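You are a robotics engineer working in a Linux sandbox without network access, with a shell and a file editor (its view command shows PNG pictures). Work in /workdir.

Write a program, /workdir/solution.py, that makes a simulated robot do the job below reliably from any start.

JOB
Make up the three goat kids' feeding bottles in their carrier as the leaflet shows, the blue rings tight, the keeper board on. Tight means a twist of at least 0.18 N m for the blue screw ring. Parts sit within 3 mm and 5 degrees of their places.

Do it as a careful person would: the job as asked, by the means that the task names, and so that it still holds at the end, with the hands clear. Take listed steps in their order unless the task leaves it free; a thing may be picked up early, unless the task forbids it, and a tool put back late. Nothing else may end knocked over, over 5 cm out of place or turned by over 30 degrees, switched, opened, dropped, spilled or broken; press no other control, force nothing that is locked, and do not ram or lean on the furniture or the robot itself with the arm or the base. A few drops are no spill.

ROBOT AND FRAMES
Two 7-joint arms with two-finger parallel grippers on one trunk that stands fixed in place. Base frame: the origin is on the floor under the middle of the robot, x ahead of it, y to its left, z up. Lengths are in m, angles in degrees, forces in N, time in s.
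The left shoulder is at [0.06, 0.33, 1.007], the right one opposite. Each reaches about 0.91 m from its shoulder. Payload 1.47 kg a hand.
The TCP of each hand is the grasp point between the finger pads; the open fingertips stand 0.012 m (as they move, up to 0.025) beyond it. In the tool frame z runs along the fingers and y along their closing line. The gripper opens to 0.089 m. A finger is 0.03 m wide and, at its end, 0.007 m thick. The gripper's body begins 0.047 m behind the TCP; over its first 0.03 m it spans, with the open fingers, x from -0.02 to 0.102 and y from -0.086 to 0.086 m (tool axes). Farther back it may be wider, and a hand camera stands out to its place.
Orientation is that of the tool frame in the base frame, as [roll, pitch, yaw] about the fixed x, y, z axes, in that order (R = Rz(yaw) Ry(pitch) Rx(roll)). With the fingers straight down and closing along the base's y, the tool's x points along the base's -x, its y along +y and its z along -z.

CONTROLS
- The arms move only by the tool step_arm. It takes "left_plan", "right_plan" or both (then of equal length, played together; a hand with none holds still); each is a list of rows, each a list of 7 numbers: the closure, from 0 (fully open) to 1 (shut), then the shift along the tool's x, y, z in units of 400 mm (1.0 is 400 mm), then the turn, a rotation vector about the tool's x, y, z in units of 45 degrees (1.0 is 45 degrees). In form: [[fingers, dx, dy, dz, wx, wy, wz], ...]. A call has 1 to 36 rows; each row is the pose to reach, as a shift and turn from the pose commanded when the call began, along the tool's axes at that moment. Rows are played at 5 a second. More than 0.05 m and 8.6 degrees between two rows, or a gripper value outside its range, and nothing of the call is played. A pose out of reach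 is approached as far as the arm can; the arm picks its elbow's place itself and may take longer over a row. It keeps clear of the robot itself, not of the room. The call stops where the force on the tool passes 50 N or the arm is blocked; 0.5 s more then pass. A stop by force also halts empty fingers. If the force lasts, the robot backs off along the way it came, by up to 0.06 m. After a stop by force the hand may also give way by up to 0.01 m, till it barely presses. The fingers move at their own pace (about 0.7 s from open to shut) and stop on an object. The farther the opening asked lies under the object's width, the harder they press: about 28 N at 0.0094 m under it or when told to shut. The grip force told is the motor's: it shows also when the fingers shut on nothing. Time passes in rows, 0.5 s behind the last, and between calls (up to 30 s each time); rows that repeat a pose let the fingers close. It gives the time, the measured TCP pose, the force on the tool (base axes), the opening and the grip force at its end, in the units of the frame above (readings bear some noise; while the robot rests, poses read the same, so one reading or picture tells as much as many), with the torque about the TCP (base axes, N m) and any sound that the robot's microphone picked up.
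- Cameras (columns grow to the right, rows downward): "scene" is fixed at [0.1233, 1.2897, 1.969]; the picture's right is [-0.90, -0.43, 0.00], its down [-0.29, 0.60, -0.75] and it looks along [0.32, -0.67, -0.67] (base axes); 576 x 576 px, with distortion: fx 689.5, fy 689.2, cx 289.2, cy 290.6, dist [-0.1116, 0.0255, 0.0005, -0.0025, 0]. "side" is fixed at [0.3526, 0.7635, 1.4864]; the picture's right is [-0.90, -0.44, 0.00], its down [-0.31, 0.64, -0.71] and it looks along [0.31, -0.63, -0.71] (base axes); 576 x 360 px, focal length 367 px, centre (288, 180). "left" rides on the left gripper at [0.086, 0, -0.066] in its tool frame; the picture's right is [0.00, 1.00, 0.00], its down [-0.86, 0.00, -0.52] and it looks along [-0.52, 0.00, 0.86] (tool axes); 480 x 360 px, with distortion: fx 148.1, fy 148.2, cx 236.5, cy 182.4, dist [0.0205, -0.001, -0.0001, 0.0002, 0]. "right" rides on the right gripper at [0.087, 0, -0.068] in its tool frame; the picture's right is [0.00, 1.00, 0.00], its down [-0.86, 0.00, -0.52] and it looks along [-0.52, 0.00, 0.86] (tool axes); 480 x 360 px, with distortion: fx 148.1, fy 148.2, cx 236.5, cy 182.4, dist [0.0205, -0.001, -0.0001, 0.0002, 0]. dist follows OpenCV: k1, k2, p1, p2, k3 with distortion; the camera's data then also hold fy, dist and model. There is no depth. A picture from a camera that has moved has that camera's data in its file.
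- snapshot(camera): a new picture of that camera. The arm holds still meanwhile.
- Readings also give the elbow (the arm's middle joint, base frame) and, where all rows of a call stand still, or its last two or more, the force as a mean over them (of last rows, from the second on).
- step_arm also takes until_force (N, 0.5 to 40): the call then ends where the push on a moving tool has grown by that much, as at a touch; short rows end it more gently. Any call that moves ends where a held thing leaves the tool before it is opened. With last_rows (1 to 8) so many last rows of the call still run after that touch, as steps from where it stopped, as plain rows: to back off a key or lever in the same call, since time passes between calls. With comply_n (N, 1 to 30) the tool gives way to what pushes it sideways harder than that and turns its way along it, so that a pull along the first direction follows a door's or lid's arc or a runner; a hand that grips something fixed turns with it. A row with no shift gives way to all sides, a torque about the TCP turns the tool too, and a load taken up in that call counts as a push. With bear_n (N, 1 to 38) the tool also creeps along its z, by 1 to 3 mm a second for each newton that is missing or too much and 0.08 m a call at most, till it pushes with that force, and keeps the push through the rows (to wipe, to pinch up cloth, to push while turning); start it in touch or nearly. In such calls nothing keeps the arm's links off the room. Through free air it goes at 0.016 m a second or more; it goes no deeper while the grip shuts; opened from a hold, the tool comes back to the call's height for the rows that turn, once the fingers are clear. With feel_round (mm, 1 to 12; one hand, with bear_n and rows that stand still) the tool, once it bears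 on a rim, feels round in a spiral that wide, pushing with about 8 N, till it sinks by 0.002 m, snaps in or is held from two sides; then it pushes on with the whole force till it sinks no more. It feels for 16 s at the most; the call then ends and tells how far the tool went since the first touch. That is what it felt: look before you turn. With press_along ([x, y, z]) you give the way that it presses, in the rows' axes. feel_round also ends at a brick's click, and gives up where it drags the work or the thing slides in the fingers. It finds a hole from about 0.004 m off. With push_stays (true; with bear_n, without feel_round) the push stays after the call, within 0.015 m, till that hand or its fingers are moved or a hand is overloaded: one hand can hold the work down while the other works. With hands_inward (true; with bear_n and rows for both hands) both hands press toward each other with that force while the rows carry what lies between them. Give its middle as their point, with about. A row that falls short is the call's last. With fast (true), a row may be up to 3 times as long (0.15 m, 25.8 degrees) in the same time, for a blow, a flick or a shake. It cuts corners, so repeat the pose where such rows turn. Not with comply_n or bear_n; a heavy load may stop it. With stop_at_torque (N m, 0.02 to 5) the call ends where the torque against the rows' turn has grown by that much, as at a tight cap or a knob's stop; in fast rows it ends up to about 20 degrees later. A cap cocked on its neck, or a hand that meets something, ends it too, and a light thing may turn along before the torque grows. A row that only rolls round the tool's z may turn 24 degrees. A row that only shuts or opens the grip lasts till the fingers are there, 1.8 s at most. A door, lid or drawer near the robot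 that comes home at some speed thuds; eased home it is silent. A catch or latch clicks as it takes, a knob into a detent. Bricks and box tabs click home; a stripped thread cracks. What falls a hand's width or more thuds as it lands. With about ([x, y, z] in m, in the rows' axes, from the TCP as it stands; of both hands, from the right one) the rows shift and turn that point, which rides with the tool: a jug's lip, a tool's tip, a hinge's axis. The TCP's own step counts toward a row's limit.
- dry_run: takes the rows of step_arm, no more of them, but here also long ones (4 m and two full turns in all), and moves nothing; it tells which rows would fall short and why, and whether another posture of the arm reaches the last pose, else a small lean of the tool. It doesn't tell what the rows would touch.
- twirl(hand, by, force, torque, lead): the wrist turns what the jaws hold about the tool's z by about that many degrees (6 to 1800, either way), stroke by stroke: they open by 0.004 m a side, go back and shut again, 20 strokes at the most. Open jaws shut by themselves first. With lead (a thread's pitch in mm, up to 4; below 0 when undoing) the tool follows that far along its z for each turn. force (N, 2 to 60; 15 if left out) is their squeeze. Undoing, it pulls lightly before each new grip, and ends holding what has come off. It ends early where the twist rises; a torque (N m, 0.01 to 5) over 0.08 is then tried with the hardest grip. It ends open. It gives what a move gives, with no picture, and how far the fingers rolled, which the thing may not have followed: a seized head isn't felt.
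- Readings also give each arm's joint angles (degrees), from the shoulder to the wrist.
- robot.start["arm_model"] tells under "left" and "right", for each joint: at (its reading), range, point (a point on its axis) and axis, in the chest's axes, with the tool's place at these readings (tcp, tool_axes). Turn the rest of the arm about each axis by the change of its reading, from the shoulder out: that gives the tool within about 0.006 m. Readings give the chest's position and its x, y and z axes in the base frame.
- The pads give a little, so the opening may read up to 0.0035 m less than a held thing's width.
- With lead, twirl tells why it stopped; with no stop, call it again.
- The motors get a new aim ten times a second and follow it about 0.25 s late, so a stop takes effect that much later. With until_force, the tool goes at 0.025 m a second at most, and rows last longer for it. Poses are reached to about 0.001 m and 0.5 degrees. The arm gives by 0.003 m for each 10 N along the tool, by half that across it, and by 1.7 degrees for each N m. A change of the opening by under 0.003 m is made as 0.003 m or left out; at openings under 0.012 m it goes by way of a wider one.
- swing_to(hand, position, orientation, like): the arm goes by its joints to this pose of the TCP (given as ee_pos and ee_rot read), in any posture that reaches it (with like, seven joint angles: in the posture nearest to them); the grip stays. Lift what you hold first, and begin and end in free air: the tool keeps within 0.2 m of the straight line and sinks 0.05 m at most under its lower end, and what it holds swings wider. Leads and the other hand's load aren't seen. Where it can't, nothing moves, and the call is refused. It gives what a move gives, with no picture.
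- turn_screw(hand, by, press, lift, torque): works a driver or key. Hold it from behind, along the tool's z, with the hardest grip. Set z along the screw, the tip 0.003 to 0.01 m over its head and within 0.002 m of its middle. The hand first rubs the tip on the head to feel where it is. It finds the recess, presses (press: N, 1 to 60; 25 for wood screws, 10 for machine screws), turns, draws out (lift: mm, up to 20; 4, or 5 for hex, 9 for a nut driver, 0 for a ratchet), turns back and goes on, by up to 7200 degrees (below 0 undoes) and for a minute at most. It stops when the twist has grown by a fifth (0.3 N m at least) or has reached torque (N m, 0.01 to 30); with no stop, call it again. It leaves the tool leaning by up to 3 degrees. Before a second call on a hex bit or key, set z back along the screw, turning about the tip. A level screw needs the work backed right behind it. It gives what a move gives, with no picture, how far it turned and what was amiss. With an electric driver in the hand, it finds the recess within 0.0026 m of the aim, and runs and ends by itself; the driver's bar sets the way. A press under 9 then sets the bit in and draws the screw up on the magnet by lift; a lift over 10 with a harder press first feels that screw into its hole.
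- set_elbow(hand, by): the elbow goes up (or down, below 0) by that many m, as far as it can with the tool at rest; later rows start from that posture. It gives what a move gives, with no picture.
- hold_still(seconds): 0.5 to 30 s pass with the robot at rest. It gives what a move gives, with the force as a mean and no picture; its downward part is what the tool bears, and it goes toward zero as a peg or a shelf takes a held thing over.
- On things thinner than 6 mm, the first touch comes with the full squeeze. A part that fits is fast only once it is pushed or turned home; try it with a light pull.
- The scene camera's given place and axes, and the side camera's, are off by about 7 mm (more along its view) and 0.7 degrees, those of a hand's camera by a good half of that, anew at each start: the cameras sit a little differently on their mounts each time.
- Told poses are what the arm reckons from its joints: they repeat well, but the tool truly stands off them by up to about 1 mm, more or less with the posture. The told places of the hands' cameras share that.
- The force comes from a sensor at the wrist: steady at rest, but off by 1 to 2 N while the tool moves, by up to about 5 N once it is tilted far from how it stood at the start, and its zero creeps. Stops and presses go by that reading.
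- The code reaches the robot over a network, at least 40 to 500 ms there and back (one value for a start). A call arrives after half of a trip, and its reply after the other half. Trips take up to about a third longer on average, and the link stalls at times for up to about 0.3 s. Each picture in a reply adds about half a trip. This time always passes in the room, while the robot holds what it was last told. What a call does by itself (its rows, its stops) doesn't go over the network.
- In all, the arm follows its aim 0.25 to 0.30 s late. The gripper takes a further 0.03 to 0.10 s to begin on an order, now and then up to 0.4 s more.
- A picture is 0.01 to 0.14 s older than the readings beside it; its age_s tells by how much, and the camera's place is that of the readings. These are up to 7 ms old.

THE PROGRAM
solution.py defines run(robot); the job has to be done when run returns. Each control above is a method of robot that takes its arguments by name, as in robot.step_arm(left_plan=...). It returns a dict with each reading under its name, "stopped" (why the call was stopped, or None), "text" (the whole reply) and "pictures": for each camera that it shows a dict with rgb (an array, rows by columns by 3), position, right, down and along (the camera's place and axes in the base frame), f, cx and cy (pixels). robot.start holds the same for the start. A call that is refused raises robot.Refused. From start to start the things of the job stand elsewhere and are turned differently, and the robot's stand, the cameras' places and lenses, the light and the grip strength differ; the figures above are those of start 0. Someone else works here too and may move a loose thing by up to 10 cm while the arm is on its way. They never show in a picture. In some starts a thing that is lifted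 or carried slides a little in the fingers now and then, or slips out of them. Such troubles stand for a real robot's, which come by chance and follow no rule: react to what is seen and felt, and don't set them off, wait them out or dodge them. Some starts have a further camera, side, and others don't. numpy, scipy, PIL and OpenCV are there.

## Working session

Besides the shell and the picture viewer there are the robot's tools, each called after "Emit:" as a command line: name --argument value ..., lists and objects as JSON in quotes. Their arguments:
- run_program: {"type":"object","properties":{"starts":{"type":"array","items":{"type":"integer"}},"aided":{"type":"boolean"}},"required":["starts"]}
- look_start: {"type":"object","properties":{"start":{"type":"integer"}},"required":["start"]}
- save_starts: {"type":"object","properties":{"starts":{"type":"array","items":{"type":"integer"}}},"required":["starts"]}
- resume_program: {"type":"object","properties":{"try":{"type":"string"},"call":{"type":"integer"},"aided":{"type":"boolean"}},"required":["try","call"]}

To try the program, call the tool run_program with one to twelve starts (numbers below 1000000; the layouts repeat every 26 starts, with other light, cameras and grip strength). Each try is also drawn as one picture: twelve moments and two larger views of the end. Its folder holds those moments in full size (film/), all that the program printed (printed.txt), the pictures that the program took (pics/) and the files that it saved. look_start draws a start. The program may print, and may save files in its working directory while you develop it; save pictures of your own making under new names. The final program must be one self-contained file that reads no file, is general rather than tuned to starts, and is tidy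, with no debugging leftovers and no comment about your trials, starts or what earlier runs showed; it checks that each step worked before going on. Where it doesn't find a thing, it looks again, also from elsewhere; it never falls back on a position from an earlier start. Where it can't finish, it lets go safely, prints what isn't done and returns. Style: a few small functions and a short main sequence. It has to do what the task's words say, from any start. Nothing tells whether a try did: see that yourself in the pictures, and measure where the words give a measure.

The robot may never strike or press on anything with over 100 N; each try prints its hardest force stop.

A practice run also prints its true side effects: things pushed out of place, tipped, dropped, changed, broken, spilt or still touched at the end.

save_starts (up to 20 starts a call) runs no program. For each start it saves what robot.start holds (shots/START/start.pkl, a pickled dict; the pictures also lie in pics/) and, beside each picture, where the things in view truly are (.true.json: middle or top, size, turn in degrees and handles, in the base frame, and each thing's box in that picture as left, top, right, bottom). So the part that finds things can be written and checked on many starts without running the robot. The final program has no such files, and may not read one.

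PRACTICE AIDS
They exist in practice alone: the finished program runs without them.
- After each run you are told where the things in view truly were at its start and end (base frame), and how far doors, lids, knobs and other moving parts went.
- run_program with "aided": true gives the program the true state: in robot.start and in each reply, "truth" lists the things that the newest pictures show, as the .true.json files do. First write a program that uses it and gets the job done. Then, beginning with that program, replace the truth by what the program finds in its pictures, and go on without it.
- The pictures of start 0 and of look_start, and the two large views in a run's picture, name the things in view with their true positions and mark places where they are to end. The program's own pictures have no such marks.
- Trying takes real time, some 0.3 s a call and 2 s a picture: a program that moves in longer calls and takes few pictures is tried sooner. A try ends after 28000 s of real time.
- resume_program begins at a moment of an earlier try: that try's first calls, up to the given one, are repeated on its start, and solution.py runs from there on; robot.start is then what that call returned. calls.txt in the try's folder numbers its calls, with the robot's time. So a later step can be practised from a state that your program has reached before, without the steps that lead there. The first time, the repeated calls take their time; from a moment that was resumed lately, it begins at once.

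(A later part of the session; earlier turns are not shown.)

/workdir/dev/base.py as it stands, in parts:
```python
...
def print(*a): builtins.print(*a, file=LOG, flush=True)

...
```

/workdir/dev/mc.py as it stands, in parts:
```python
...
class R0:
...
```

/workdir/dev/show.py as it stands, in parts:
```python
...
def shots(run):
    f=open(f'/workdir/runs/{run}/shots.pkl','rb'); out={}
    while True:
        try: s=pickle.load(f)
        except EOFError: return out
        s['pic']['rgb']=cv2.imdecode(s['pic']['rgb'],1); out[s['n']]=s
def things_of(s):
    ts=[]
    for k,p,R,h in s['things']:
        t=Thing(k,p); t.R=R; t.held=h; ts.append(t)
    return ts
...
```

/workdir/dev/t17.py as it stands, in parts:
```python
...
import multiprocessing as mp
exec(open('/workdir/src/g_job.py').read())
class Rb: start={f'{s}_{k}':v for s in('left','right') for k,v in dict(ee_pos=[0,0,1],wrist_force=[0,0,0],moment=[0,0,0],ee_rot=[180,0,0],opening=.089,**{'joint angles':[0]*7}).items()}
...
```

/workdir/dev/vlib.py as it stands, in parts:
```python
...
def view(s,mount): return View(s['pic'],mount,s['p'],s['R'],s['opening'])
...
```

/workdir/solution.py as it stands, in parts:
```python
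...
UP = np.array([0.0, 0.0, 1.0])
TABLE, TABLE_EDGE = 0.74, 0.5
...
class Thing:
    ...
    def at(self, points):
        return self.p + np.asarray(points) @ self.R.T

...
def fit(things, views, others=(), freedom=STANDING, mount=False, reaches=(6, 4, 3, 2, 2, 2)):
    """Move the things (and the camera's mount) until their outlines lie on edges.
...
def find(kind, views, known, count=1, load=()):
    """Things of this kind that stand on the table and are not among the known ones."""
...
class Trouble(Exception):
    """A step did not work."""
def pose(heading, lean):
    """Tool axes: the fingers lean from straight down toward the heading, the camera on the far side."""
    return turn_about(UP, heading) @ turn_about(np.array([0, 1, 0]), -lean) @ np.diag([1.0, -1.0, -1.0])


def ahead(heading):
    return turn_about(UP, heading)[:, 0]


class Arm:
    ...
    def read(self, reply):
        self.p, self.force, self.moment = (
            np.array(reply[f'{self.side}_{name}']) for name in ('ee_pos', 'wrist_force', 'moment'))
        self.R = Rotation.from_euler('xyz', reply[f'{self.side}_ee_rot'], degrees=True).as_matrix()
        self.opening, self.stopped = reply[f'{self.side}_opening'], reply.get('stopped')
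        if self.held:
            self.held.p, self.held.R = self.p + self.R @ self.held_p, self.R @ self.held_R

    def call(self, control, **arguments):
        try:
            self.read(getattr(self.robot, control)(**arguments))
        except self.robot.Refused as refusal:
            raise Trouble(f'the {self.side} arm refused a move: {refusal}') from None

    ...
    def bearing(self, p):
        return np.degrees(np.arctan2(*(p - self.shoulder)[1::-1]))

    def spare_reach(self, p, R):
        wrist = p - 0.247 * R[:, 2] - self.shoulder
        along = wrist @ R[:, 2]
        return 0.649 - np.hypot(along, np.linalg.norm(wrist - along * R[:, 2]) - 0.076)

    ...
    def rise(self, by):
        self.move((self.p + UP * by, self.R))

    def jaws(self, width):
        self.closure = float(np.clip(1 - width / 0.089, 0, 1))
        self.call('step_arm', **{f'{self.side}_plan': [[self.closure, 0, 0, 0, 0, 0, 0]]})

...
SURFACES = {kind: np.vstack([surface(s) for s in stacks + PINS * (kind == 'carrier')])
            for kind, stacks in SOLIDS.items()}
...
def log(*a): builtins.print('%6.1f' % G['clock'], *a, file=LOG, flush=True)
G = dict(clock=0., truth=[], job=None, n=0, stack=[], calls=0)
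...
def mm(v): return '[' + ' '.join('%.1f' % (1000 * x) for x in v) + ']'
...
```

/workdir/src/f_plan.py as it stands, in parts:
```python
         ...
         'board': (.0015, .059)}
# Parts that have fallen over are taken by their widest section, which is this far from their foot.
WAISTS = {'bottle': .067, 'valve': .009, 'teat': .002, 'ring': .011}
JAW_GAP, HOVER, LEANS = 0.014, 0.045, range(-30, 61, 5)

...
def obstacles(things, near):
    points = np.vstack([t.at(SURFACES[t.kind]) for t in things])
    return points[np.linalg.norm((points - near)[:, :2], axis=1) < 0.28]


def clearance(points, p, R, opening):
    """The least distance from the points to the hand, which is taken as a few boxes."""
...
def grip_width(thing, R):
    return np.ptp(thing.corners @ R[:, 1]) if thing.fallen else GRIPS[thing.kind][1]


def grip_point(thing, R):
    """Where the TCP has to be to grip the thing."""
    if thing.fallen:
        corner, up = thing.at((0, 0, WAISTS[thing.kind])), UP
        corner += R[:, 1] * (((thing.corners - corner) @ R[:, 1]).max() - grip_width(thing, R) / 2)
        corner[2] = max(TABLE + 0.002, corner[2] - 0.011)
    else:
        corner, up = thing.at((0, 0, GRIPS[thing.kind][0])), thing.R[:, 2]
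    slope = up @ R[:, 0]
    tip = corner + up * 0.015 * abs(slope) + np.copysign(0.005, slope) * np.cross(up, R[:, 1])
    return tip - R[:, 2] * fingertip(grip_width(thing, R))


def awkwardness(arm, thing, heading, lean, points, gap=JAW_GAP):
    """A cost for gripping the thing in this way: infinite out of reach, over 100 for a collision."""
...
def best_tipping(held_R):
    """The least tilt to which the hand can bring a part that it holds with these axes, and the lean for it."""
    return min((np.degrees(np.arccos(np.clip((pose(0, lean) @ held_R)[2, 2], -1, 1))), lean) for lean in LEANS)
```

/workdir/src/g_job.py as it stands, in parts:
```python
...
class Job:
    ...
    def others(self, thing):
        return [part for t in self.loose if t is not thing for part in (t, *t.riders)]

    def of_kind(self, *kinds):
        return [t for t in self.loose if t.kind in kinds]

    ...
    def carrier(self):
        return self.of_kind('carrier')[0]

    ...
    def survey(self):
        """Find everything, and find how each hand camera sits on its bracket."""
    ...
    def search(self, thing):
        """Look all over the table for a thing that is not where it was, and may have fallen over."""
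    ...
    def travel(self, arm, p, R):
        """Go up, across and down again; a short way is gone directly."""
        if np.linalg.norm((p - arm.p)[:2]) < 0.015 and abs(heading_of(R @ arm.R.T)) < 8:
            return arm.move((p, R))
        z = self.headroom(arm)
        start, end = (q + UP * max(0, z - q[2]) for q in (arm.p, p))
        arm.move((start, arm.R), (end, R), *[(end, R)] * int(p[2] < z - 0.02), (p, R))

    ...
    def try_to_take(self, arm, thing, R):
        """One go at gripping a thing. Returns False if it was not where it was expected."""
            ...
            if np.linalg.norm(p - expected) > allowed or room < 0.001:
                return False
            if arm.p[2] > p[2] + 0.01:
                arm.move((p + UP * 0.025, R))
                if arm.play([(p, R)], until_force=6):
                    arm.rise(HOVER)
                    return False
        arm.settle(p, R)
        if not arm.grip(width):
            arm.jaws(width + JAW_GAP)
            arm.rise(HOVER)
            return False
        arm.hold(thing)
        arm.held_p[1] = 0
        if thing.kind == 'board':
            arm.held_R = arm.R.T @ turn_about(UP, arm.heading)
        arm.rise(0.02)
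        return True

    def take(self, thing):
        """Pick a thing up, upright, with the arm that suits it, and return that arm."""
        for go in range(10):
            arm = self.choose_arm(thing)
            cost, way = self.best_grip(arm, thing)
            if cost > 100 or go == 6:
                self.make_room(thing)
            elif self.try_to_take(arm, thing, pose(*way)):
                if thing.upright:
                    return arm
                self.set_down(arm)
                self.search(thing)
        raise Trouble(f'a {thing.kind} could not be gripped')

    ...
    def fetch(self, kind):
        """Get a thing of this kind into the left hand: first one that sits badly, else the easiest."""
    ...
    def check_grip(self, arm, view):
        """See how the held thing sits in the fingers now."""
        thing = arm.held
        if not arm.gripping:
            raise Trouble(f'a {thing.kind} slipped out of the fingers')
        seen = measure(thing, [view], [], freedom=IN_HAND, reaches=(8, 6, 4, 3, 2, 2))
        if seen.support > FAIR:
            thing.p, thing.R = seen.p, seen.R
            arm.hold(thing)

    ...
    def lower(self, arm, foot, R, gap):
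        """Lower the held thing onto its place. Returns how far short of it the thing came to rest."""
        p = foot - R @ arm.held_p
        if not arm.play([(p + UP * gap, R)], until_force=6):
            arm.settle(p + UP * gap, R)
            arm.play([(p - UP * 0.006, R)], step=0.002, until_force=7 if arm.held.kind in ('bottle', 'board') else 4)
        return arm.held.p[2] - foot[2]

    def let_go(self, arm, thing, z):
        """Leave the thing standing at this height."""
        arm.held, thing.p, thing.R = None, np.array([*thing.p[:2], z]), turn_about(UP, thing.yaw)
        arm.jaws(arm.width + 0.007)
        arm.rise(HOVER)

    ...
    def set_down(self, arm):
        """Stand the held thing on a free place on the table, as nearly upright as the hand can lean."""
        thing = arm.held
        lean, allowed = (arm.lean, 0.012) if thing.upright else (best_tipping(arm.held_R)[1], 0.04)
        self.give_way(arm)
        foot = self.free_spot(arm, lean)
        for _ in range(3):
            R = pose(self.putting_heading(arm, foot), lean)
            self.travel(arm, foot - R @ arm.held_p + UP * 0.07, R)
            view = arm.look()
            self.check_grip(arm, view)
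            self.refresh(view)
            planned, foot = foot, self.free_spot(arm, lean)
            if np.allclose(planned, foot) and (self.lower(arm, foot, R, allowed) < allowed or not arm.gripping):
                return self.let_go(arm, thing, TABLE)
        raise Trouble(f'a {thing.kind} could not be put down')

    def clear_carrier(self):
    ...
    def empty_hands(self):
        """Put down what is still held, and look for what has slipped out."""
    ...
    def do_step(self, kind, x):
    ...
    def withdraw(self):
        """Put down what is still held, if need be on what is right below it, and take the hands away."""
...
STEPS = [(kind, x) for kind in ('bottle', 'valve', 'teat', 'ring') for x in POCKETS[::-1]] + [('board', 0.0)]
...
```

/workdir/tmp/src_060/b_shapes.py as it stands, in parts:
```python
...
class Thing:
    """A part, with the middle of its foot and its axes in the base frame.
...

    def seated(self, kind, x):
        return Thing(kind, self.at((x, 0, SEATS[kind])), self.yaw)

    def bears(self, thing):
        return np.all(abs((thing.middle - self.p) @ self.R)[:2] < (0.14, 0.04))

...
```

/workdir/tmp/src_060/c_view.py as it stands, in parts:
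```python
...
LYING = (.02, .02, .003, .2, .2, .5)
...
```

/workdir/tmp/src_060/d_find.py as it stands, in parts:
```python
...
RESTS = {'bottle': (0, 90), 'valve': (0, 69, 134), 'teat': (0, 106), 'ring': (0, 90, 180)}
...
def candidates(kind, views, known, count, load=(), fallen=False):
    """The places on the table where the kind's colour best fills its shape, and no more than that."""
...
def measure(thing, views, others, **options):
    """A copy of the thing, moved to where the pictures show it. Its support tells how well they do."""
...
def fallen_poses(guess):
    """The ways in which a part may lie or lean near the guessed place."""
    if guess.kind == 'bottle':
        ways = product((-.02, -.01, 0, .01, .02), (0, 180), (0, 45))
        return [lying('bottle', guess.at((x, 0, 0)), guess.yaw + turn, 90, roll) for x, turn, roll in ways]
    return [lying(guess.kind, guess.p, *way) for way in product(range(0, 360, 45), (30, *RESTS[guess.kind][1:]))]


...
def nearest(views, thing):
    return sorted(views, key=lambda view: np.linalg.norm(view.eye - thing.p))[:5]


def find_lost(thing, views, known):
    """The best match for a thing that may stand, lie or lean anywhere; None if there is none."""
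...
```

View /workdir/tmp/show.png

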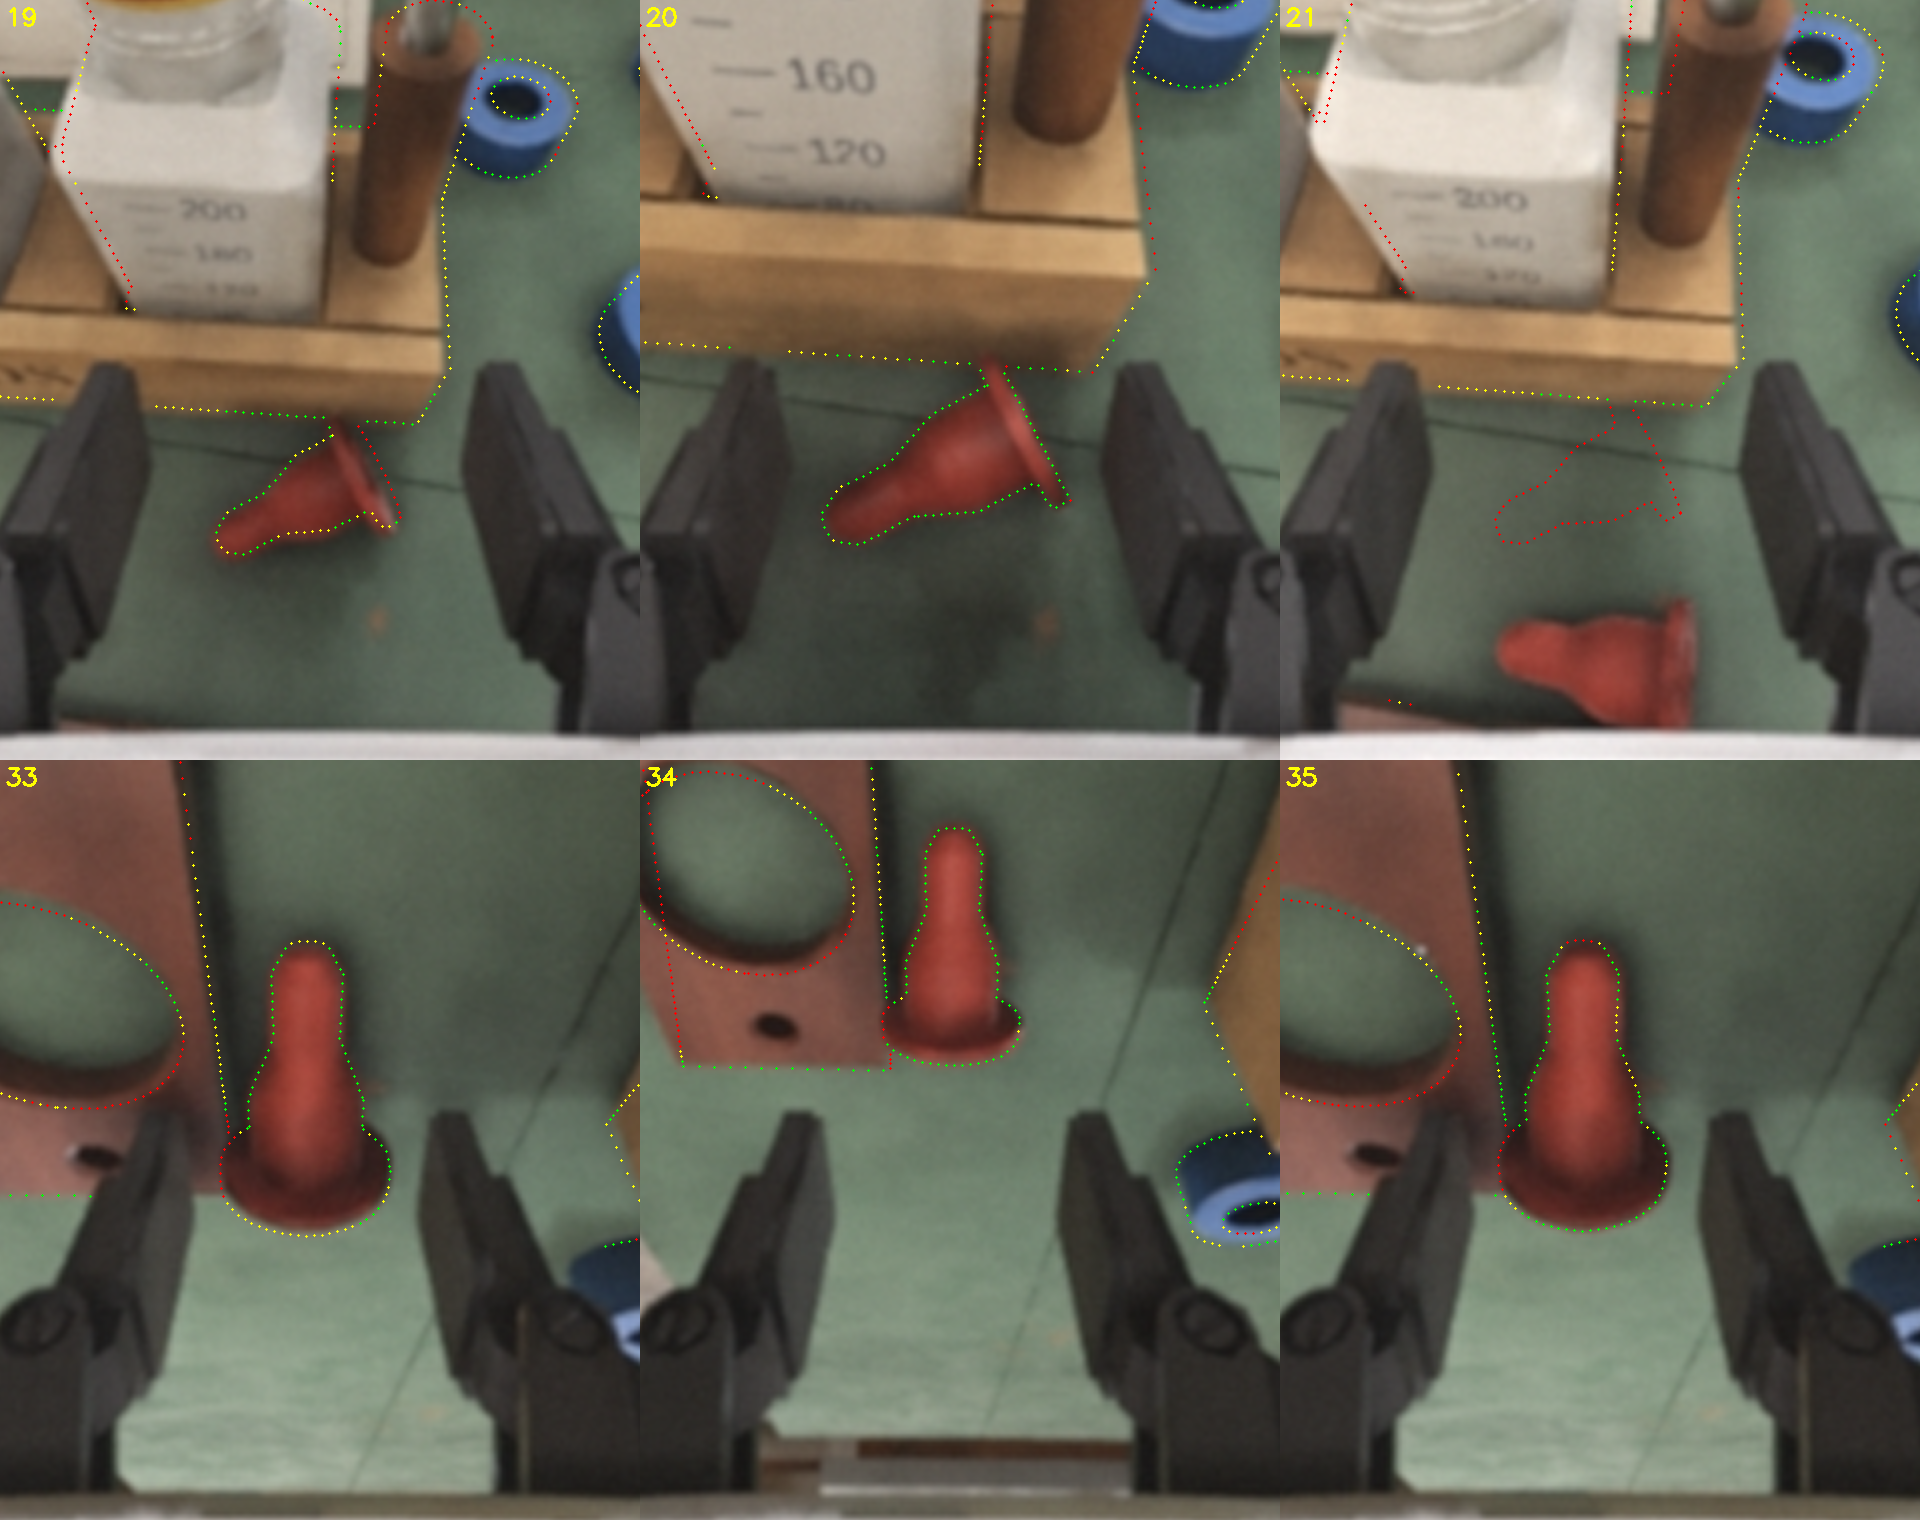

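```bash
cd /workdir; python - <<'E'
def sub(f,a,b):
    s=open(f).read(); assert s.count(a)==1,(f,a,s.count(a)); open(f,'w').write(s.replace(a,b))
f='src/f_plan.py'
sub(f,'''# Parts that have fallen over are taken by their widest section, which is this far from their foot.
WAISTS = {'bottle': .067, 'valve': .009, 'teat': .002, 'ring': .011}
''','')
sub(f,'''def grip_point(thing, R):
    """Where the TCP has to be to grip the thing."""
    if thing.fallen:
        corner, up = thing.at((0, 0, WAISTS[thing.kind])), UP
        corner += R[:, 1] * (((thing.corners - corner) @ R[:, 1]).max() - grip_width(thing, R) / 2)
        corner[2] = max(TABLE + 0.002, corner[2] - 0.011)
''','''def contacts(thing, R):
    """Where the jaws meet a fallen part: a bottle below its shoulder, any other where it is widest."""
    if thing.kind == 'bottle':
        return thing.at([(0, 0, 0.067)])
    corners = thing.corners
    across = corners @ R[:, 1]
    return np.array([corners[abs(across - end) < 0.001].mean(0) for end in (across.min(), across.max())])


def grip_point(thing, R):
    """Where the TCP has to be to grip the thing."""
    if thing.fallen:
        places, up = contacts(thing, R), UP
        corner = np.array([*places.mean(0)[:2], max(TABLE + 0.002, places[:, 2].min() - 0.011)])
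''')
f='src/g_job.py'
sub(f,'''                self.set_down(arm)
                self.search(thing)
        raise Trouble(f'a {thing.kind} could not be gripped')''','''                self.set_down(arm)
        raise Trouble(f'a {thing.kind} could not be gripped')''')
sub(f,'''        thing = arm.held
        lean, allowed = (arm.lean, 0.012) if thing.upright else (best_tipping(arm.held_R)[1], 0.04)''','''        thing, steady = arm.held, arm.held.upright
        lean, allowed = (arm.lean, 0.012) if steady else (best_tipping(arm.held_R)[1], 0.04)''')
sub(f,'''                return self.let_go(arm, thing, TABLE)
        raise Trouble(f'a {thing.kind} could not be put down')''','''                self.let_go(arm, thing, TABLE)
                return None if steady else self.search(thing)
        raise Trouble(f'a {thing.kind} could not be put down')''')
E
cat > dev/drops5.py <<'E'

# ======== dev: parts laid down by the carrier's wall, to practise crosswise grips ========
import random
def lay(s, kind, rnd):
    a = s.left
    ways = [(awkwardness(a, t, h, -30, obstacles(s.others(t), t.p)), k, h) for k, t in enumerate(s.of_kind(kind)) if t.upright for h in a.bearing(t.p) + np.arange(-60, 61, 15)]
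    c, k, h = min(ways); thing = s.of_kind(kind)[k]
    if c > 100 or not any(s.try_to_take(a, thing, pose(h, -30)) for _ in range(2)): raise Trouble('staging')
    for _ in range(300):
        h = s.carrier.yaw + 90 + rnd.uniform(-50, 50); R = pose(h, rnd.uniform(50, 60)); place = s.carrier.at((rnd.uniform(-.13, .13), -.039 - rnd.uniform(.022, .04), rnd.uniform(.03, .05)))
        p = place - R @ a.held_p
        if a.spare_reach(p + UP * .15, R) > .01 and clearance(obstacles(s.others(thing), p), p, R, a.width + .02) > .003: break
    else: raise Trouble('staging place')
    s.travel(a, p, R); a.jaws(a.width + .016); a.rise(.06); a.jaws(0); a.call('hold_still', seconds=2)
    G['truth'] = a.robot.snapshot(camera='scene')['truth']
    u = min((u for u in G['truth'] if kind in u['name']), key=lambda u: np.linalg.norm(u['centre'] - place))
    log('FALL', kind, 'off wall', mm((u['centre'] - s.carrier.p) @ s.carrier.R + (0, .039, 0)), 'tilt', u['tilt'], 'call', G['calls'])
    return thing
_later = Job.later_cost
def later(s, arm, thing, heading, lean):
    if G.get('force') and thing.fallen and thing.tilt < 165 and abs(ahead(heading + 90) @ thing.R[:, 2]) < G['force']: return 62
    return _later(s, arm, thing, heading, lean) - 25 * bool(G.get('force'))
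Job.later_cost = later
_grip = Arm.grip
def grip(a, width):
    r = _grip(a, width)
    if G.get('force'): log('  ROOM crosswise', 'width %.3f' % width, 'open', a.opening, r, 'h%.0f l%.0f' % (a.heading, a.lean), 'min angle %.0f' % np.degrees(np.arcsin(G['force'])))
    G['force'] = 0
    return r
Arm.grip = grip
def _run(robot):
    job = Job(robot); job.survey(); rnd = random.Random(int(job.carrier.p[0] * 1e7))
    for step in STEPS[:3]: job.do_step(*step)
    for kind in ('teat', 'valve', 'ring', 'teat'):
        thing = None
        try:
            thing = lay(job, kind, rnd); job.empty_hands()
            G['force'] = rnd.choice((.3, .6, .85))
            job.set_down(job.take(thing)); log('DONE recovered', kind)
        except Trouble as t:
            log('TROUBLE gave up', kind, t); job.withdraw()
        G['force'] = 0
    job.withdraw()
E
dev/mk h; cat dev/drops5.py >> solution.py; python -m py_compile solution.py
```

```text
1238 solution.py
```

Emit:
run_program --starts '[0,3,7,12,16,21]' --aided true

```text
start 0: the program ran to its end; ended at 393 s after 202 calls; force stops 0; side effects: pw valve is still touched; picture: runs/063_start0/film.png
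truly, at the start (base frame, m): wooden bottle carrier middle [0.729, 0.137, 0.807], turned -87.0 degrees; square feeding bottle middle [0.555, 0.38, 0.799], turned -103.0 degrees; yellow flow valve middle [0.568, -0.014, 0.751], turned -116.0 degrees; red rubber teat middle [0.714, -0.063, 0.764], turned -65.0 degrees; square feeding bottle middle [0.565, 0.515, 0.799], turned -71.0 degrees; yellow flow valve middle [0.605, -0.1, 0.751], turned -87.0 degrees; red rubber teat middle [0.728, -0.139, 0.764], turned -98.0 degrees; square feeding bottle middle [0.718, 0.391, 0.799], turned -105.0 degrees; yellow flow valve middle [0.619, -0.166, 0.751], turned -71.0 degrees; red rubber teat middle [0.695, -0.215, 0.764], turned -81.0 degrees; dark keeper board middle [0.592, 0.185, 0.746], turned -101.0 degrees; blue screw ring middle [0.844, -0.05, 0.751], turned 24.0 degrees; blue screw ring middle [0.776, -0.054, 0.751], turned -4.0 degrees; blue screw ring middle [0.795, -0.155, 0.751], turned -22.0 degrees
truly, at the end (base frame, m): wooden bottle carrier middle [0.729, 0.137, 0.807], turned -87.0 degrees; square feeding bottle middle [0.729, 0.137, 0.814], turned -87.0 degrees; yellow flow valve middle [0.511, 0.42, 0.97], turned -152.0 degrees; red rubber teat middle [0.714, -0.063, 0.764], turned -65.0 degrees; square feeding bottle middle [0.733, 0.053, 0.814], turned -87.0 degrees; yellow flow valve middle [0.605, -0.1, 0.751], turned -87.0 degrees; red rubber teat middle [0.728, -0.139, 0.764], turned -98.0 degrees; square feeding bottle middle [0.725, 0.221, 0.814], turned -87.0 degrees; yellow flow valve middle [0.619, -0.166, 0.751], turned -71.0 degrees; red rubber teat middle [0.695, -0.215, 0.764], turned -81.0 degrees; dark keeper board middle [0.592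, 0.185, 0.746], turned -101.0 degrees; blue screw ring middle [0.844, -0.05, 0.751], turned 24.0 degrees; blue screw ring middle [0.776, -0.054, 0.751], turned -4.0 degrees; blue screw ring middle [0.795, -0.155, 0.751], turned -22.0 degrees

start 3: the program ran to its end; ended at 263 s after 131 calls; force stops 0; side effects: none; picture: runs/063_start3/film.png
truly, at the start (base frame, m): wooden bottle carrier middle [0.729, 0.147, 0.807], turned -85.0 degrees; square feeding bottle middle [0.617, 0.328, 0.799], turned -79.0 degrees; yellow flow valve middle [0.556, -0.063, 0.751], turned -68.0 degrees; red rubber teat middle [0.649, -0.064, 0.764], turned -100.0 degrees; square feeding bottle middle [0.697, 0.531, 0.799], turned -89.0 degrees; yellow flow valve middle [0.567, -0.132, 0.751], turned -82.0 degrees; red rubber teat middle [0.745, -0.164, 0.764], turned -108.0 degrees; square feeding bottle middle [0.708, 0.397, 0.799], turned -98.0 degrees; yellow flow valve middle [0.621, -0.193, 0.751], turned -117.0 degrees; red rubber teat middle [0.683, -0.224, 0.764], turned -77.0 degrees; dark keeper board middle [0.586, 0.122, 0.746], turned -89.0 degrees; blue screw ring middle [0.745, -0.079, 0.751], turned 28.0 degrees; blue screw ring middle [0.832, -0.025, 0.751], turned 34.0 degrees; blue screw ring middle [0.88, -0.106, 0.751], turned 23.0 degrees
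truly, at the end (base frame, m): wooden bottle carrier middle [0.729, 0.147, 0.807], turned -85.0 degrees; square feeding bottle middle [0.737, 0.064, 0.814], turned -85.0 degrees; yellow flow valve middle [0.666, 0.217, 0.752], turned 135.0 degrees; red rubber teat middle [0.649, -0.064, 0.764], turned -100.0 degrees; square feeding bottle middle [0.721, 0.231, 0.814], turned -86.0 degrees; yellow flow valve middle [0.567, -0.132, 0.751], turned -82.0 degrees; red rubber teat middle [0.745, -0.164, 0.764], turned -108.0 degrees; square feeding bottle middle [0.729, 0.148, 0.814], turned -85.0 degrees; yellow flow valve middle [0.621, -0.193, 0.751], turned -117.0 degrees; red rubber teat middle [0.683, -0.224, 0.764], turned -77.0 degrees; dark keeper board middle [0.586, 0.122, 0.746], turned -89.0 degrees; blue screw ring middle [0.745, -0.079, 0.751], turned 28.0 degrees; blue screw ring middle [0.832, -0.025, 0.751], turned 34.0 degrees; blue screw ring middle [0.88, -0.106, 0.751], turned 23.0 degrees

start 7: the program ran to its end; ended at 266 s after 140 calls; force stops 0; side effects: none; picture: runs/063_start7/film.png
truly, at the start (base frame, m): wooden bottle carrier middle [0.742, 0.172, 0.807], turned -107.0 degrees; square feeding bottle middle [0.611, 0.343, 0.799], turned -83.0 degrees; yellow flow valve middle [0.572, -0.042, 0.751], turned -91.0 degrees; red rubber teat middle [0.669, -0.044, 0.764], turned -93.0 degrees; square feeding bottle middle [0.561, 0.449, 0.799], turned -107.0 degrees; yellow flow valve middle [0.555, -0.108, 0.751], turned -97.0 degrees; red rubber teat middle [0.67, -0.138, 0.764], turned -68.0 degrees; square feeding bottle middle [0.67, 0.468, 0.799], turned -94.0 degrees; yellow flow valve middle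 [0.591, -0.245, 0.751], turned -90.0 degrees; red rubber teat middle [0.658, -0.2, 0.764], turned -116.0 degrees; dark keeper board middle [0.579, 0.138, 0.746], turned -90.0 degrees; blue screw ring middle [0.767, -0.058, 0.751], turned -24.0 degrees; blue screw ring middle [0.854, -0.086, 0.751], turned 14.0 degrees; blue screw ring middle [0.751, -0.173, 0.751], turned 28.0 degrees
truly, at the end (base frame, m): wooden bottle carrier middle [0.742, 0.172, 0.807], turned -107.0 degrees; square feeding bottle middle [0.742, 0.171, 0.814], turned -107.0 degrees; yellow flow valve middle [0.781, 0.401, 0.751], turned 39.0 degrees; red rubber teat middle [0.669, -0.044, 0.764], turned -93.0 degrees; square feeding bottle middle [0.717, 0.091, 0.814], turned -106.0 degrees; yellow flow valve middle [0.555, -0.108, 0.751], turned -97.0 degrees; red rubber teat middle [0.67, -0.138, 0.764], turned -68.0 degrees; square feeding bottle middle [0.766, 0.253, 0.814], turned -107.0 degrees; yellow flow valve middle [0.591, -0.245, 0.751], turned -90.0 degrees; red rubber teat middle [0.658, -0.2, 0.764], turned -116.0 degrees; dark keeper board middle [0.579, 0.138, 0.746], turned -90.0 degrees; blue screw ring middle [0.767, -0.058, 0.751], turned -24.0 degrees; blue screw ring middle [0.854, -0.086, 0.751], turned 14.0 degrees; blue screw ring middle [0.751, -0.173, 0.751], turned 28.0 degrees

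start 12: the program ran to its end; ended at 289 s after 135 calls; force stops 0; side effects: none; picture: runs/063_start12/film.png
truly, at the start (base frame, m): wooden bottle carrier middle [0.735, 0.137, 0.807], turned -81.0 degrees; square feeding bottle middle [0.618, 0.389, 0.799], turned -55.0 degrees; yellow flow valve middle [0.57, -0.011, 0.751], turned -86.0 degrees; red rubber teat middle [0.662, -0.068, 0.764], turned -111.0 degrees; square feeding bottle middle [0.574, 0.495, 0.799], turned -85.0 degrees; yellow flow valve middle [0.562, -0.111, 0.751], turned -89.0 degrees; red rubber teat middle [0.689, -0.133, 0.764], turned -93.0 degrees; square feeding bottle middle [0.715, 0.394, 0.799], turned -100.0 degrees; yellow flow valve middle [0.627, -0.131, 0.751], turned -57.0 degrees; red rubber teat middle [0.676, -0.244, 0.764], turned -87.0 degrees; dark keeper board middle [0.569, 0.175, 0.746], turned -94.0 degrees; blue screw ring middle [0.772, -0.075, 0.751], turned 12.0 degrees; blue screw ring middle [0.891, -0.132, 0.751], turned -32.0 degrees; blue screw ring middle [0.746, -0.218, 0.751], turned 2.0 degrees
truly, at the end (base frame, m): wooden bottle carrier middle [0.735, 0.138, 0.807], turned -81.0 degrees; square feeding bottle middle [0.748, 0.055, 0.814], turned -80.0 degrees; yellow flow valve middle [0.661, 0.02, 0.751], turned 92.0 degrees; red rubber teat middle [0.662, -0.068, 0.764], turned -111.0 degrees; square feeding bottle middle [0.735, 0.138, 0.814], turned -81.0 degrees; yellow flow valve middle [0.562, -0.111, 0.751], turned -89.0 degrees; red rubber teat middle [0.689, -0.133, 0.764], turned -93.0 degrees; square feeding bottle middle [0.721, 0.221, 0.814], turned -81.0 degrees; yellow flow valve middle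 [0.627, -0.131, 0.751], turned -57.0 degrees; red rubber teat middle [0.676, -0.244, 0.764], turned -87.0 degrees; dark keeper board middle [0.569, 0.175, 0.746], turned -94.0 degrees; blue screw ring middle [0.772, -0.075, 0.751], turned 12.0 degrees; blue screw ring middle [0.891, -0.132, 0.751], turned -32.0 degrees; blue screw ring middle [0.746, -0.218, 0.751], turned 2.0 degrees

start 16: the program ran to its end; ended at 459 s after 245 calls; force stops 0; side effects: none; picture: runs/063_start16/film.png
truly, at the start (base frame, m): wooden bottle carrier middle [0.689, 0.142, 0.807], turned -88.0 degrees; square feeding bottle middle [0.597, 0.407, 0.799], turned -78.0 degrees; yellow flow valve middle [0.56, -0.063, 0.751], turned -114.0 degrees; red rubber teat middle [0.666, -0.069, 0.764], turned -71.0 degrees; square feeding bottle middle [0.6, 0.493, 0.799], turned -89.0 degrees; yellow flow valve middle [0.548, -0.133, 0.751], turned -96.0 degrees; red rubber teat middle [0.695, -0.141, 0.764], turned -105.0 degrees; square feeding bottle middle [0.68, 0.397, 0.799], turned -111.0 degrees; yellow flow valve middle [0.63, -0.254, 0.751], turned -106.0 degrees; red rubber teat middle [0.704, -0.214, 0.764], turned -90.0 degrees; dark keeper board middle [0.583, 0.124, 0.746], turned -86.0 degrees; blue screw ring middle [0.79, 0.01, 0.751], turned -7.0 degrees; blue screw ring middle [0.753, -0.061, 0.751], turned -17.0 degrees; blue screw ring middle [0.783, -0.227, 0.751], turned -5.0 degrees
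truly, at the end (base frame, m): wooden bottle carrier middle [0.718, 0.21, 0.807], turned -89.0 degrees; square feeding bottle middle [0.719, 0.126, 0.814], turned -90.0 degrees; yellow flow valve middle [0.781, 0.44, 0.751], turned -179.0 degrees; red rubber teat middle [0.666, -0.069, 0.764], turned -71.0 degrees; square feeding bottle middle [0.719, 0.211, 0.814], turned -89.0 degrees; yellow flow valve middle [0.548, -0.133, 0.751], turned -96.0 degrees; red rubber teat middle [0.695, -0.141, 0.764], turned -105.0 degrees; square feeding bottle middle [0.717, 0.294, 0.814], turned -89.0 degrees; yellow flow valve middle [0.63, -0.254, 0.751], turned -106.0 degrees; red rubber teat middle [0.704, -0.214, 0.764], turned -90.0 degrees; dark keeper board middle [0.583, 0.124, 0.746], turned -86.0 degrees; blue screw ring middle [0.79, 0.01, 0.751], turned -7.0 degrees; blue screw ring middle [0.753, -0.061, 0.751], turned -17.0 degrees; blue screw ring middle [0.783, -0.227, 0.751], turned -5.0 degrees

start 21: the program ran to its end; ended at 173 s after 75 calls; force stops 0; side effects: none; picture: runs/063_start21/film.png
truly, at the start (base frame, m): wooden bottle carrier middle [0.691, 0.148, 0.807], turned -87.0 degrees; square feeding bottle middle [0.561, 0.369, 0.799], turned -98.0 degrees; yellow flow valve middle [0.569, -0.069, 0.751], turned -104.0 degrees; red rubber teat middle [0.681, -0.04, 0.764], turned -105.0 degrees; square feeding bottle middle [0.63, 0.53, 0.799], turned -85.0 degrees; yellow flow valve middle [0.648, -0.11, 0.751], turned -101.0 degrees; red rubber teat middle [0.709, -0.129, 0.764], turned -94.0 degrees; square feeding bottle middle [0.642, 0.436, 0.799], turned -66.0 degrees; yellow flow valve middle [0.577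, -0.165, 0.751], turned -96.0 degrees; red rubber teat middle [0.703, -0.234, 0.764], turned -58.0 degrees; dark keeper board middle [0.572, 0.15, 0.746], turned -86.0 degrees; blue screw ring middle [0.81, -0.019, 0.751], turned -15.0 degrees; blue screw ring middle [0.767, -0.103, 0.751], turned 7.0 degrees; blue screw ring middle [0.856, -0.22, 0.751], turned 22.0 degrees
truly, at the end (base frame, m): wooden bottle carrier middle [0.691, 0.148, 0.807], turned -87.0 degrees; square feeding bottle middle [0.691, 0.149, 0.814], turned -87.0 degrees; yellow flow valve middle [0.569, -0.069, 0.751], turned -104.0 degrees; red rubber teat middle [0.681, -0.04, 0.764], turned -105.0 degrees; square feeding bottle middle [0.686, 0.233, 0.814], turned -87.0 degrees; yellow flow valve middle [0.648, -0.11, 0.751], turned -101.0 degrees; red rubber teat middle [0.709, -0.129, 0.764], turned -94.0 degrees; square feeding bottle middle [0.695, 0.065, 0.814], turned -87.0 degrees; yellow flow valve middle [0.577, -0.165, 0.751], turned -96.0 degrees; red rubber teat middle [0.703, -0.234, 0.764], turned -58.0 degrees; dark keeper board middle [0.572, 0.15, 0.746], turned -86.0 degrees; blue screw ring middle [0.81, -0.019, 0.751], turned -15.0 degrees; blue screw ring middle [0.767, -0.103, 0.751], turned 7.0 degrees; blue screw ring middle [0.856, -0.22, 0.751], turned 22.0 degrees
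```

```bash
cd /workdir; W=150 dev/brief 063; grep -A45 FALL runs/063_start0/log.txt | sed -E 's/ q\[[^]]*\]//' | cut -c1-150
```

```text
== runs/063_start0 3 done; passes 0; twists   393.1 END cpu 75
 173.9 TROUBLE gave up teat staging
 201.4 FALL valve off wall [-18.9 -25.6 11.0] tilt 180 call 97
 234.0   SEARCHED valve e[-0.4 -0.7 0.4] tilt180/0
 258.0   ROOM crosswise width 0.014 open 0.0284 False h24 l25 min angle 58
 261.1 take #34 left False valve [0.662 0.152 0.74 ] h24 l25 open 0.0284
 263.2   UNSEEN #35 valve e[-5.7 -2.1 -43.6] tilt179/0
 264.9   UNSEEN #36 valve e[-4.7 -2.1 -89.6] tilt179/0
 383.1 TROUBLE in search a valve is lost call 200
 383.1 TROUBLE gave up valve a valve is lost
 393.1 TROUBLE gave up ring staging
 393.1 TROUBLE gave up teat staging
== runs/063_start12 4 done; passes 1; twists   288.6 END cpu 52
 177.6 TROUBLE gave up teat staging
 208.0 FALL valve off wall [16.9 -23.3 11.0] tilt 0 call 93
 244.9   SEARCHED valve e[0.2 -0.2 0.4] tilt0/0
 266.5   ROOM crosswise width 0.014 open 0.014 True h6 l40 min angle 58
 283.1 TROUBLE gave up ring staging
 288.6 TROUBLE gave up teat staging
== runs/063_start16 4 done; passes 3; twists   459.3 END cpu 73
 202.2 TROUBLE gave up teat staging
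 214.8 take #32 left False valve [ 0.562 -0.059  0.74 ] h-98 l-30 open 0.0279
 235.9 FALL valve off wall [155.3 -31.6 12.0] tilt 134 call 120
 269.3   SEARCHED valve e[0.5 0.2 0.1] tilt134/131
 293.7   ROOM crosswise width 0.031 open 0.0288 True h-5 l10 min angle 58
 299.7    SLIP? #46 valve e[0.2 5.8 -5.8] tilt114/115 open 0.0288
 341.1   SEARCHED valve e[0.3 0.4 -0.8] tilt133/126
 369.8    SLIP? #58 valve e[-5.7 0.8 -0.5] tilt47/49 open 0.0344
 416.3   SEARCHED valve e[2.1 0.7 0.4] tilt0/0
 443.4    SLIP? #70 valve e[-0.7 -0.2 3.4] tilt1/0 open 0.0141
 455.0 TROUBLE gave up ring staging
 459.3 TROUBLE gave up teat staging
== runs/063_start21 3 done; passes 0; twists   172.6 END cpu 41
 168.7 TROUBLE gave up teat staging
 172.6 TROUBLE gave up valve staging
 172.6 TROUBLE gave up ring staging
 172.6 TROUBLE gave up teat staging
== runs/063_start3 3 done; passes 0; twists   263.3 END cpu 51
 119.3    SLIP? #16 bottle e[-1.4 -2.2 0.0] tilt0/0 y0.2 open 0.0347
 180.6 TROUBLE gave up teat staging
 193.0 take #23 left False valve [ 0.551 -0.065  0.74 ] h21 l-30 open 0.0279
 215.6 FALL valve off wall [-73.8 -17.6 12.0] tilt 134 call 107
 250.8   SEARCHED valve e[3.5 5.0 2.5] tilt134/127
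 250.8 TROUBLE in make_room there is no room to grip a valve call 129
 250.8 TROUBLE gave up valve there is no room to grip a valve
 263.3 TROUBLE gave up ring staging
 263.3 TROUBLE gave up teat staging
== runs/063_start7 4 done; passes 1; twists   265.8 END cpu 49
 166.7 TROUBLE gave up teat staging
 195.8 FALL valve off wall [27.0 -33.7 11.0] tilt 0 call 100
 227.5   SEARCHED valve e[0.5 -0.2 0.4] tilt0/0
 246.9   ROOM crosswise width 0.014 open 0.014 True h-35 l30 min angle 58
 261.5 TROUBLE gave up ring staging
 265.8 TROUBLE gave up teat staging
 201.4 FALL valve off wall [-18.9 -25.6 11.0] tilt 180 call 97
 234.0   SEARCHED valve e[-0.4 -0.7 0.4] tilt180/0 s0.93/247
 258.0   ROOM crosswise width 0.014 open 0.0284 False h24 l25 min angle 58
 261.1 take #34 left False valve [0.662 0.152 0.74 ] h24 l25 open 0.0284
 263.2   UNSEEN #35 valve e[-5.7 -2.1 -43.6] tilt179/0 s0.93/247
 264.9   UNSEEN #36 valve e[-4.7 -2.1 -89.6] tilt179/0 s0.93/247
 383.1 TROUBLE in search a valve is lost call 200
 383.1 TROUBLE gave up valve a valve is lost
 393.1 TROUBLE gave up ring staging
 393.1 TROUBLE gave up teat staging
 393.1 END cpu 75
```

```bash
cd /workdir
cat > dev/t41.py <<'E'
import sys; sys.path.insert(0,'/workdir/dev')
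from show import *
exec(open('/workdir/src/g_job.py').read())
from mc import R0
def last_search(run, upto):
    S=shots(run); ns=[n for n in S if S[n]['tag'].endswith('search/tour') and S[n]['clock']<=upto][-9:]
    vs=[view(S[n],S[n]['mount']) for n in ns]; ts=things_of(S[ns[0]]); return S,ns,vs,ts
RESTS['valve']=(0,69,134,180)
for run,upto in (('063_start0',234),('063_start3',251),('063_start7',228),('063_start12',245),('063_start16',270),('063_start16',342),('063_start16',417)):
    S,ns,vs,ts=last_search(run,upto)
    tr=[u for u in S[ns[-1]]['truth']+S[ns[2]]['truth'] if 'valve' in u['name']]
    me=max([t for t in ts if t.kind=='valve'],key=lambda t:min(np.linalg.norm(t.middle-u['centre']) for u in tr)+t.tilt)
    known=[t for t in ts if t is not me]; me.p[2]=TABLE
    f=find_lost(me,vs,known); u=min(tr,key=lambda u:np.linalg.norm(f.middle-u['centre']))
    print(run,'true',u['tilt'],'found %.0f s%.2f'%(f.tilt,f.support),(1000*(f.at((0,0,.0114))-u['centre'])).round(1))
    g=candidates('valve',vs,known,1,fallen=True)[0]
    T=sorted([measure(x,nearest(vs,g),known,freedom=LYING) for x in fallen_poses(g)]+[measure(g,nearest(vs,g),known)],key=lambda t:-t.support)
    print('   ',[(round(t.tilt),round(t.support,2)) for t in T[:12]])
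    if run=='063_start3':
        j=Job(R0); j.loose=[t for t in known if t.p[2]<.75]; j.carrier.load=STEPS[:3]; j.loose.append(f)
        pts=obstacles(j.others(f),f.p); print('pointing',f.pointing,'local',(f.at((0,0,.009))-j.carrier.p)@j.carrier.R)
        for a in j.arms:
            print(sorted([(round(1000*clearance(pts,grip_point(f,pose(h,l)),pose(h,l),grip_width(f,pose(h,l))+JAW_GAP),1),h,l) for h in range(-60,61,10) for l in LEANS])[-5:])
E
python dev/t41.py
```

```text
063_start0 true 180 found 0 s0.89 [-0.4 -0.7  0.4]
    [(144, np.float64(0.96)), (143, np.float64(0.96)), (149, np.float64(0.96)), (161, np.float64(0.95)), (161, np.float64(0.95)), (161, np.float64(0.95)), (161, np.float64(0.95)), (161, np.float64(0.95)), (161, np.float64(0.95)), (161, np.float64(0.95)), (161, np.float64(0.95)), (144, np.float64(0.95))]
063_start3 true 134 found 128 s0.89 [3.5 5.  2.5]
    [(128, np.float64(0.89)), (41, np.float64(0.88)), (136, np.float64(0.86)), (129, np.float64(0.86)), (46, np.float64(0.86)), (36, np.float64(0.85)), (139, np.float64(0.85)), (158, np.float64(0.84)), (158, np.float64(0.84)), (158, np.float64(0.84)), (158, np.float64(0.84)), (158, np.float64(0.84))]
pointing 96.30074968746491 local [-0.07659601 -0.05258365  0.0159537 ]
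[(np.float64(0.0), 60, 60), (np.float64(0.1), 0, 55), (np.float64(0.2), 0, 45), (np.float64(0.5), 0, 50), (np.float64(1.3), 0, 60)]
[(np.float64(0.0), 60, 60), (np.float64(0.1), 0, 55), (np.float64(0.2), 0, 45), (np.float64(0.5), 0, 50), (np.float64(1.3), 0, 60)]
063_start7 true 0 found 177 s1.00 [ 0.5 -0.2 -4.5]
    [(177, np.float64(1.0)), (177, np.float64(1.0)), (177, np.float64(1.0)), (162, np.float64(1.0)), (177, np.float64(1.0)), (177, np.float64(1.0)), (177, np.float64(1.0)), (177, np.float64(1.0)), (177, np.float64(1.0)), (0, np.float64(1.0)), (158, np.float64(1.0)), (15, np.float64(1.0))]
063_start12 true 0 found 176 s1.00 [ 0.1 -0.4 -3.3]
    [(176, np.float64(1.0)), (176, np.float64(1.0)), (176, np.float64(1.0)), (176, np.float64(1.0)), (176, np.float64(1.0)), (176, np.float64(1.0)), (176, np.float64(1.0)), (176, np.float64(1.0)), (12, np.float64(1.0)), (15, np.float64(0.99)), (12, np.float64(0.99)), (9, np.float64(0.99))]
063_start16 true 134 found 131 s0.93 [0.5 0.2 0.1]
    [(131, np.float64(0.93)), (132, np.float64(0.92)), (142, np.float64(0.74)), (150, np.float64(0.73)), (150, np.float64(0.73)), (150, np.float64(0.73)), (150, np.float64(0.73)), (150, np.float64(0.73)), (150, np.float64(0.73)), (150, np.float64(0.73)), (150, np.float64(0.73)), (145, np.float64(0.7))]
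063_start16 true 133 found 127 s0.91 [ 0.3  0.4 -0.8]
    [(41, np.float64(0.94)), (35, np.float64(0.93)), (127, np.float64(0.91)), (135, np.float64(0.91)), (39, np.float64(0.91)), (175, np.float64(0.9)), (175, np.float64(0.9)), (175, np.float64(0.9)), (175, np.float64(0.9)), (175, np.float64(0.9)), (175, np.float64(0.9)), (175, np.float64(0.9))]
063_start16 true 0 found 172 s0.95 [ 2.   0.4 -6.3]
    [(172, np.float64(0.95)), (172, np.float64(0.95)), (172, np.float64(0.95)), (172, np.float64(0.95)), (172, np.float64(0.95)), (172, np.float64(0.95)), (172, np.float64(0.95)), (172, np.float64(0.95)), (14, np.float64(0.93)), (7, np.float64(0.93)), (13, np.float64(0.93)), (12, np.float64(0.93))]
```

```bash
cd /workdir; python - <<'E'
def sub(f,a,b):
    s=open(f).read(); assert s.count(a)==1,(f,a,s.count(a)); open(f,'w').write(s.replace(a,b))
f='src/g_job.py'
sub(f,'''        if not arm.grip(width):
            arm.jaws(width + JAW_GAP)
''','''        if not arm.grip(width):
            if thing.kind == 'valve' and thing.upright and arm.opening > 0.025 and not self.carrier.bears(thing):
                thing.turn_over()  # A valve that stands on its stem has nearly the same outline.
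            arm.jaws(max(width + JAW_GAP, arm.opening + 0.007))
''')
f='src/b_shapes.py'
sub(f,'''    def seated(self, kind, x):''','''    def turn_over(self):
        self.p, self.R = 2 * self.middle - self.p, self.R * (1, -1, -1)

    def seated(self, kind, x):''')
f='dev/drops5.py'
sub(f,'''    c, k, h = min(ways); thing = s.of_kind(kind)[k]
''','''    c, k, h = min(ways); thing = s.of_kind(kind)[k]
    if c > 100:
        thing = s.fetch(kind); pts = np.vstack([t.at(SURFACES[t.kind]) for t in s.others(thing)]); tree = cKDTree(pts[:, :2])
        spots = [Thing(kind, (x, y, TABLE)) for x in (.55, .57, .59) for y in np.arange(-.1, .55, .03) if tree.query((x, y))[0] > .06]
        spot = min(spots, key=lambda t: awkwardness(a, t, a.bearing(t.p), -30, pts) + awkwardness(a, t, a.bearing(t.p), 20, pts)).p
        h = a.bearing(spot); R = pose(h, a.lean); s.travel(a, spot - R @ a.held_p + UP * .05, R); s.lower(a, spot, R, .012); s.let_go(a, thing, TABLE); c = 0
''')
sub(f,"for _ in range(2)): raise Trouble('staging')","for _ in range(3)): raise Trouble('staging')")
sub(f,"('teat', 'valve', 'ring', 'teat')","('teat', 'ring', 'teat', 'valve')")
E
cat > dev/res0.py <<'E'

# ======== dev: go on from the valve on its stem in 063_start0 ========
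def _run(robot):
    job = Job(robot); G['job'] = job
    job.loose = [Thing('carrier', (.729, .137, TABLE), -87, STEPS[:3]), Thing('board', (.592, .185, TABLE), -101)] + [Thing(k, (x, y, TABLE)) for k, x, y in (
        ('ring', .844, -.05), ('ring', .776, -.054), ('ring', .795, -.155), ('valve', .605, -.1), ('valve', .619, -.166), ('teat', .714, -.063), ('teat', .728, -.139), ('teat', .695, -.215))]
    tours = [job.tour(job.right), job.tour(job.left)]
    for tour in tours: fit(job.loose, tour, mount=True, reaches=(10, 8, 6, 4, 3, 2, 2, 2))
    job.loose += find('leaflet', tours[0] + tours[1], job.loose)
    valve = Thing('valve', (.66, .15, TABLE)); job.loose.append(valve); job.search(valve)
    job.set_down(job.take(valve)); log('DONE'); job.withdraw()
E
dev/mk h; cat dev/res0.py >> solution.py
```

```text
1243 solution.py
```

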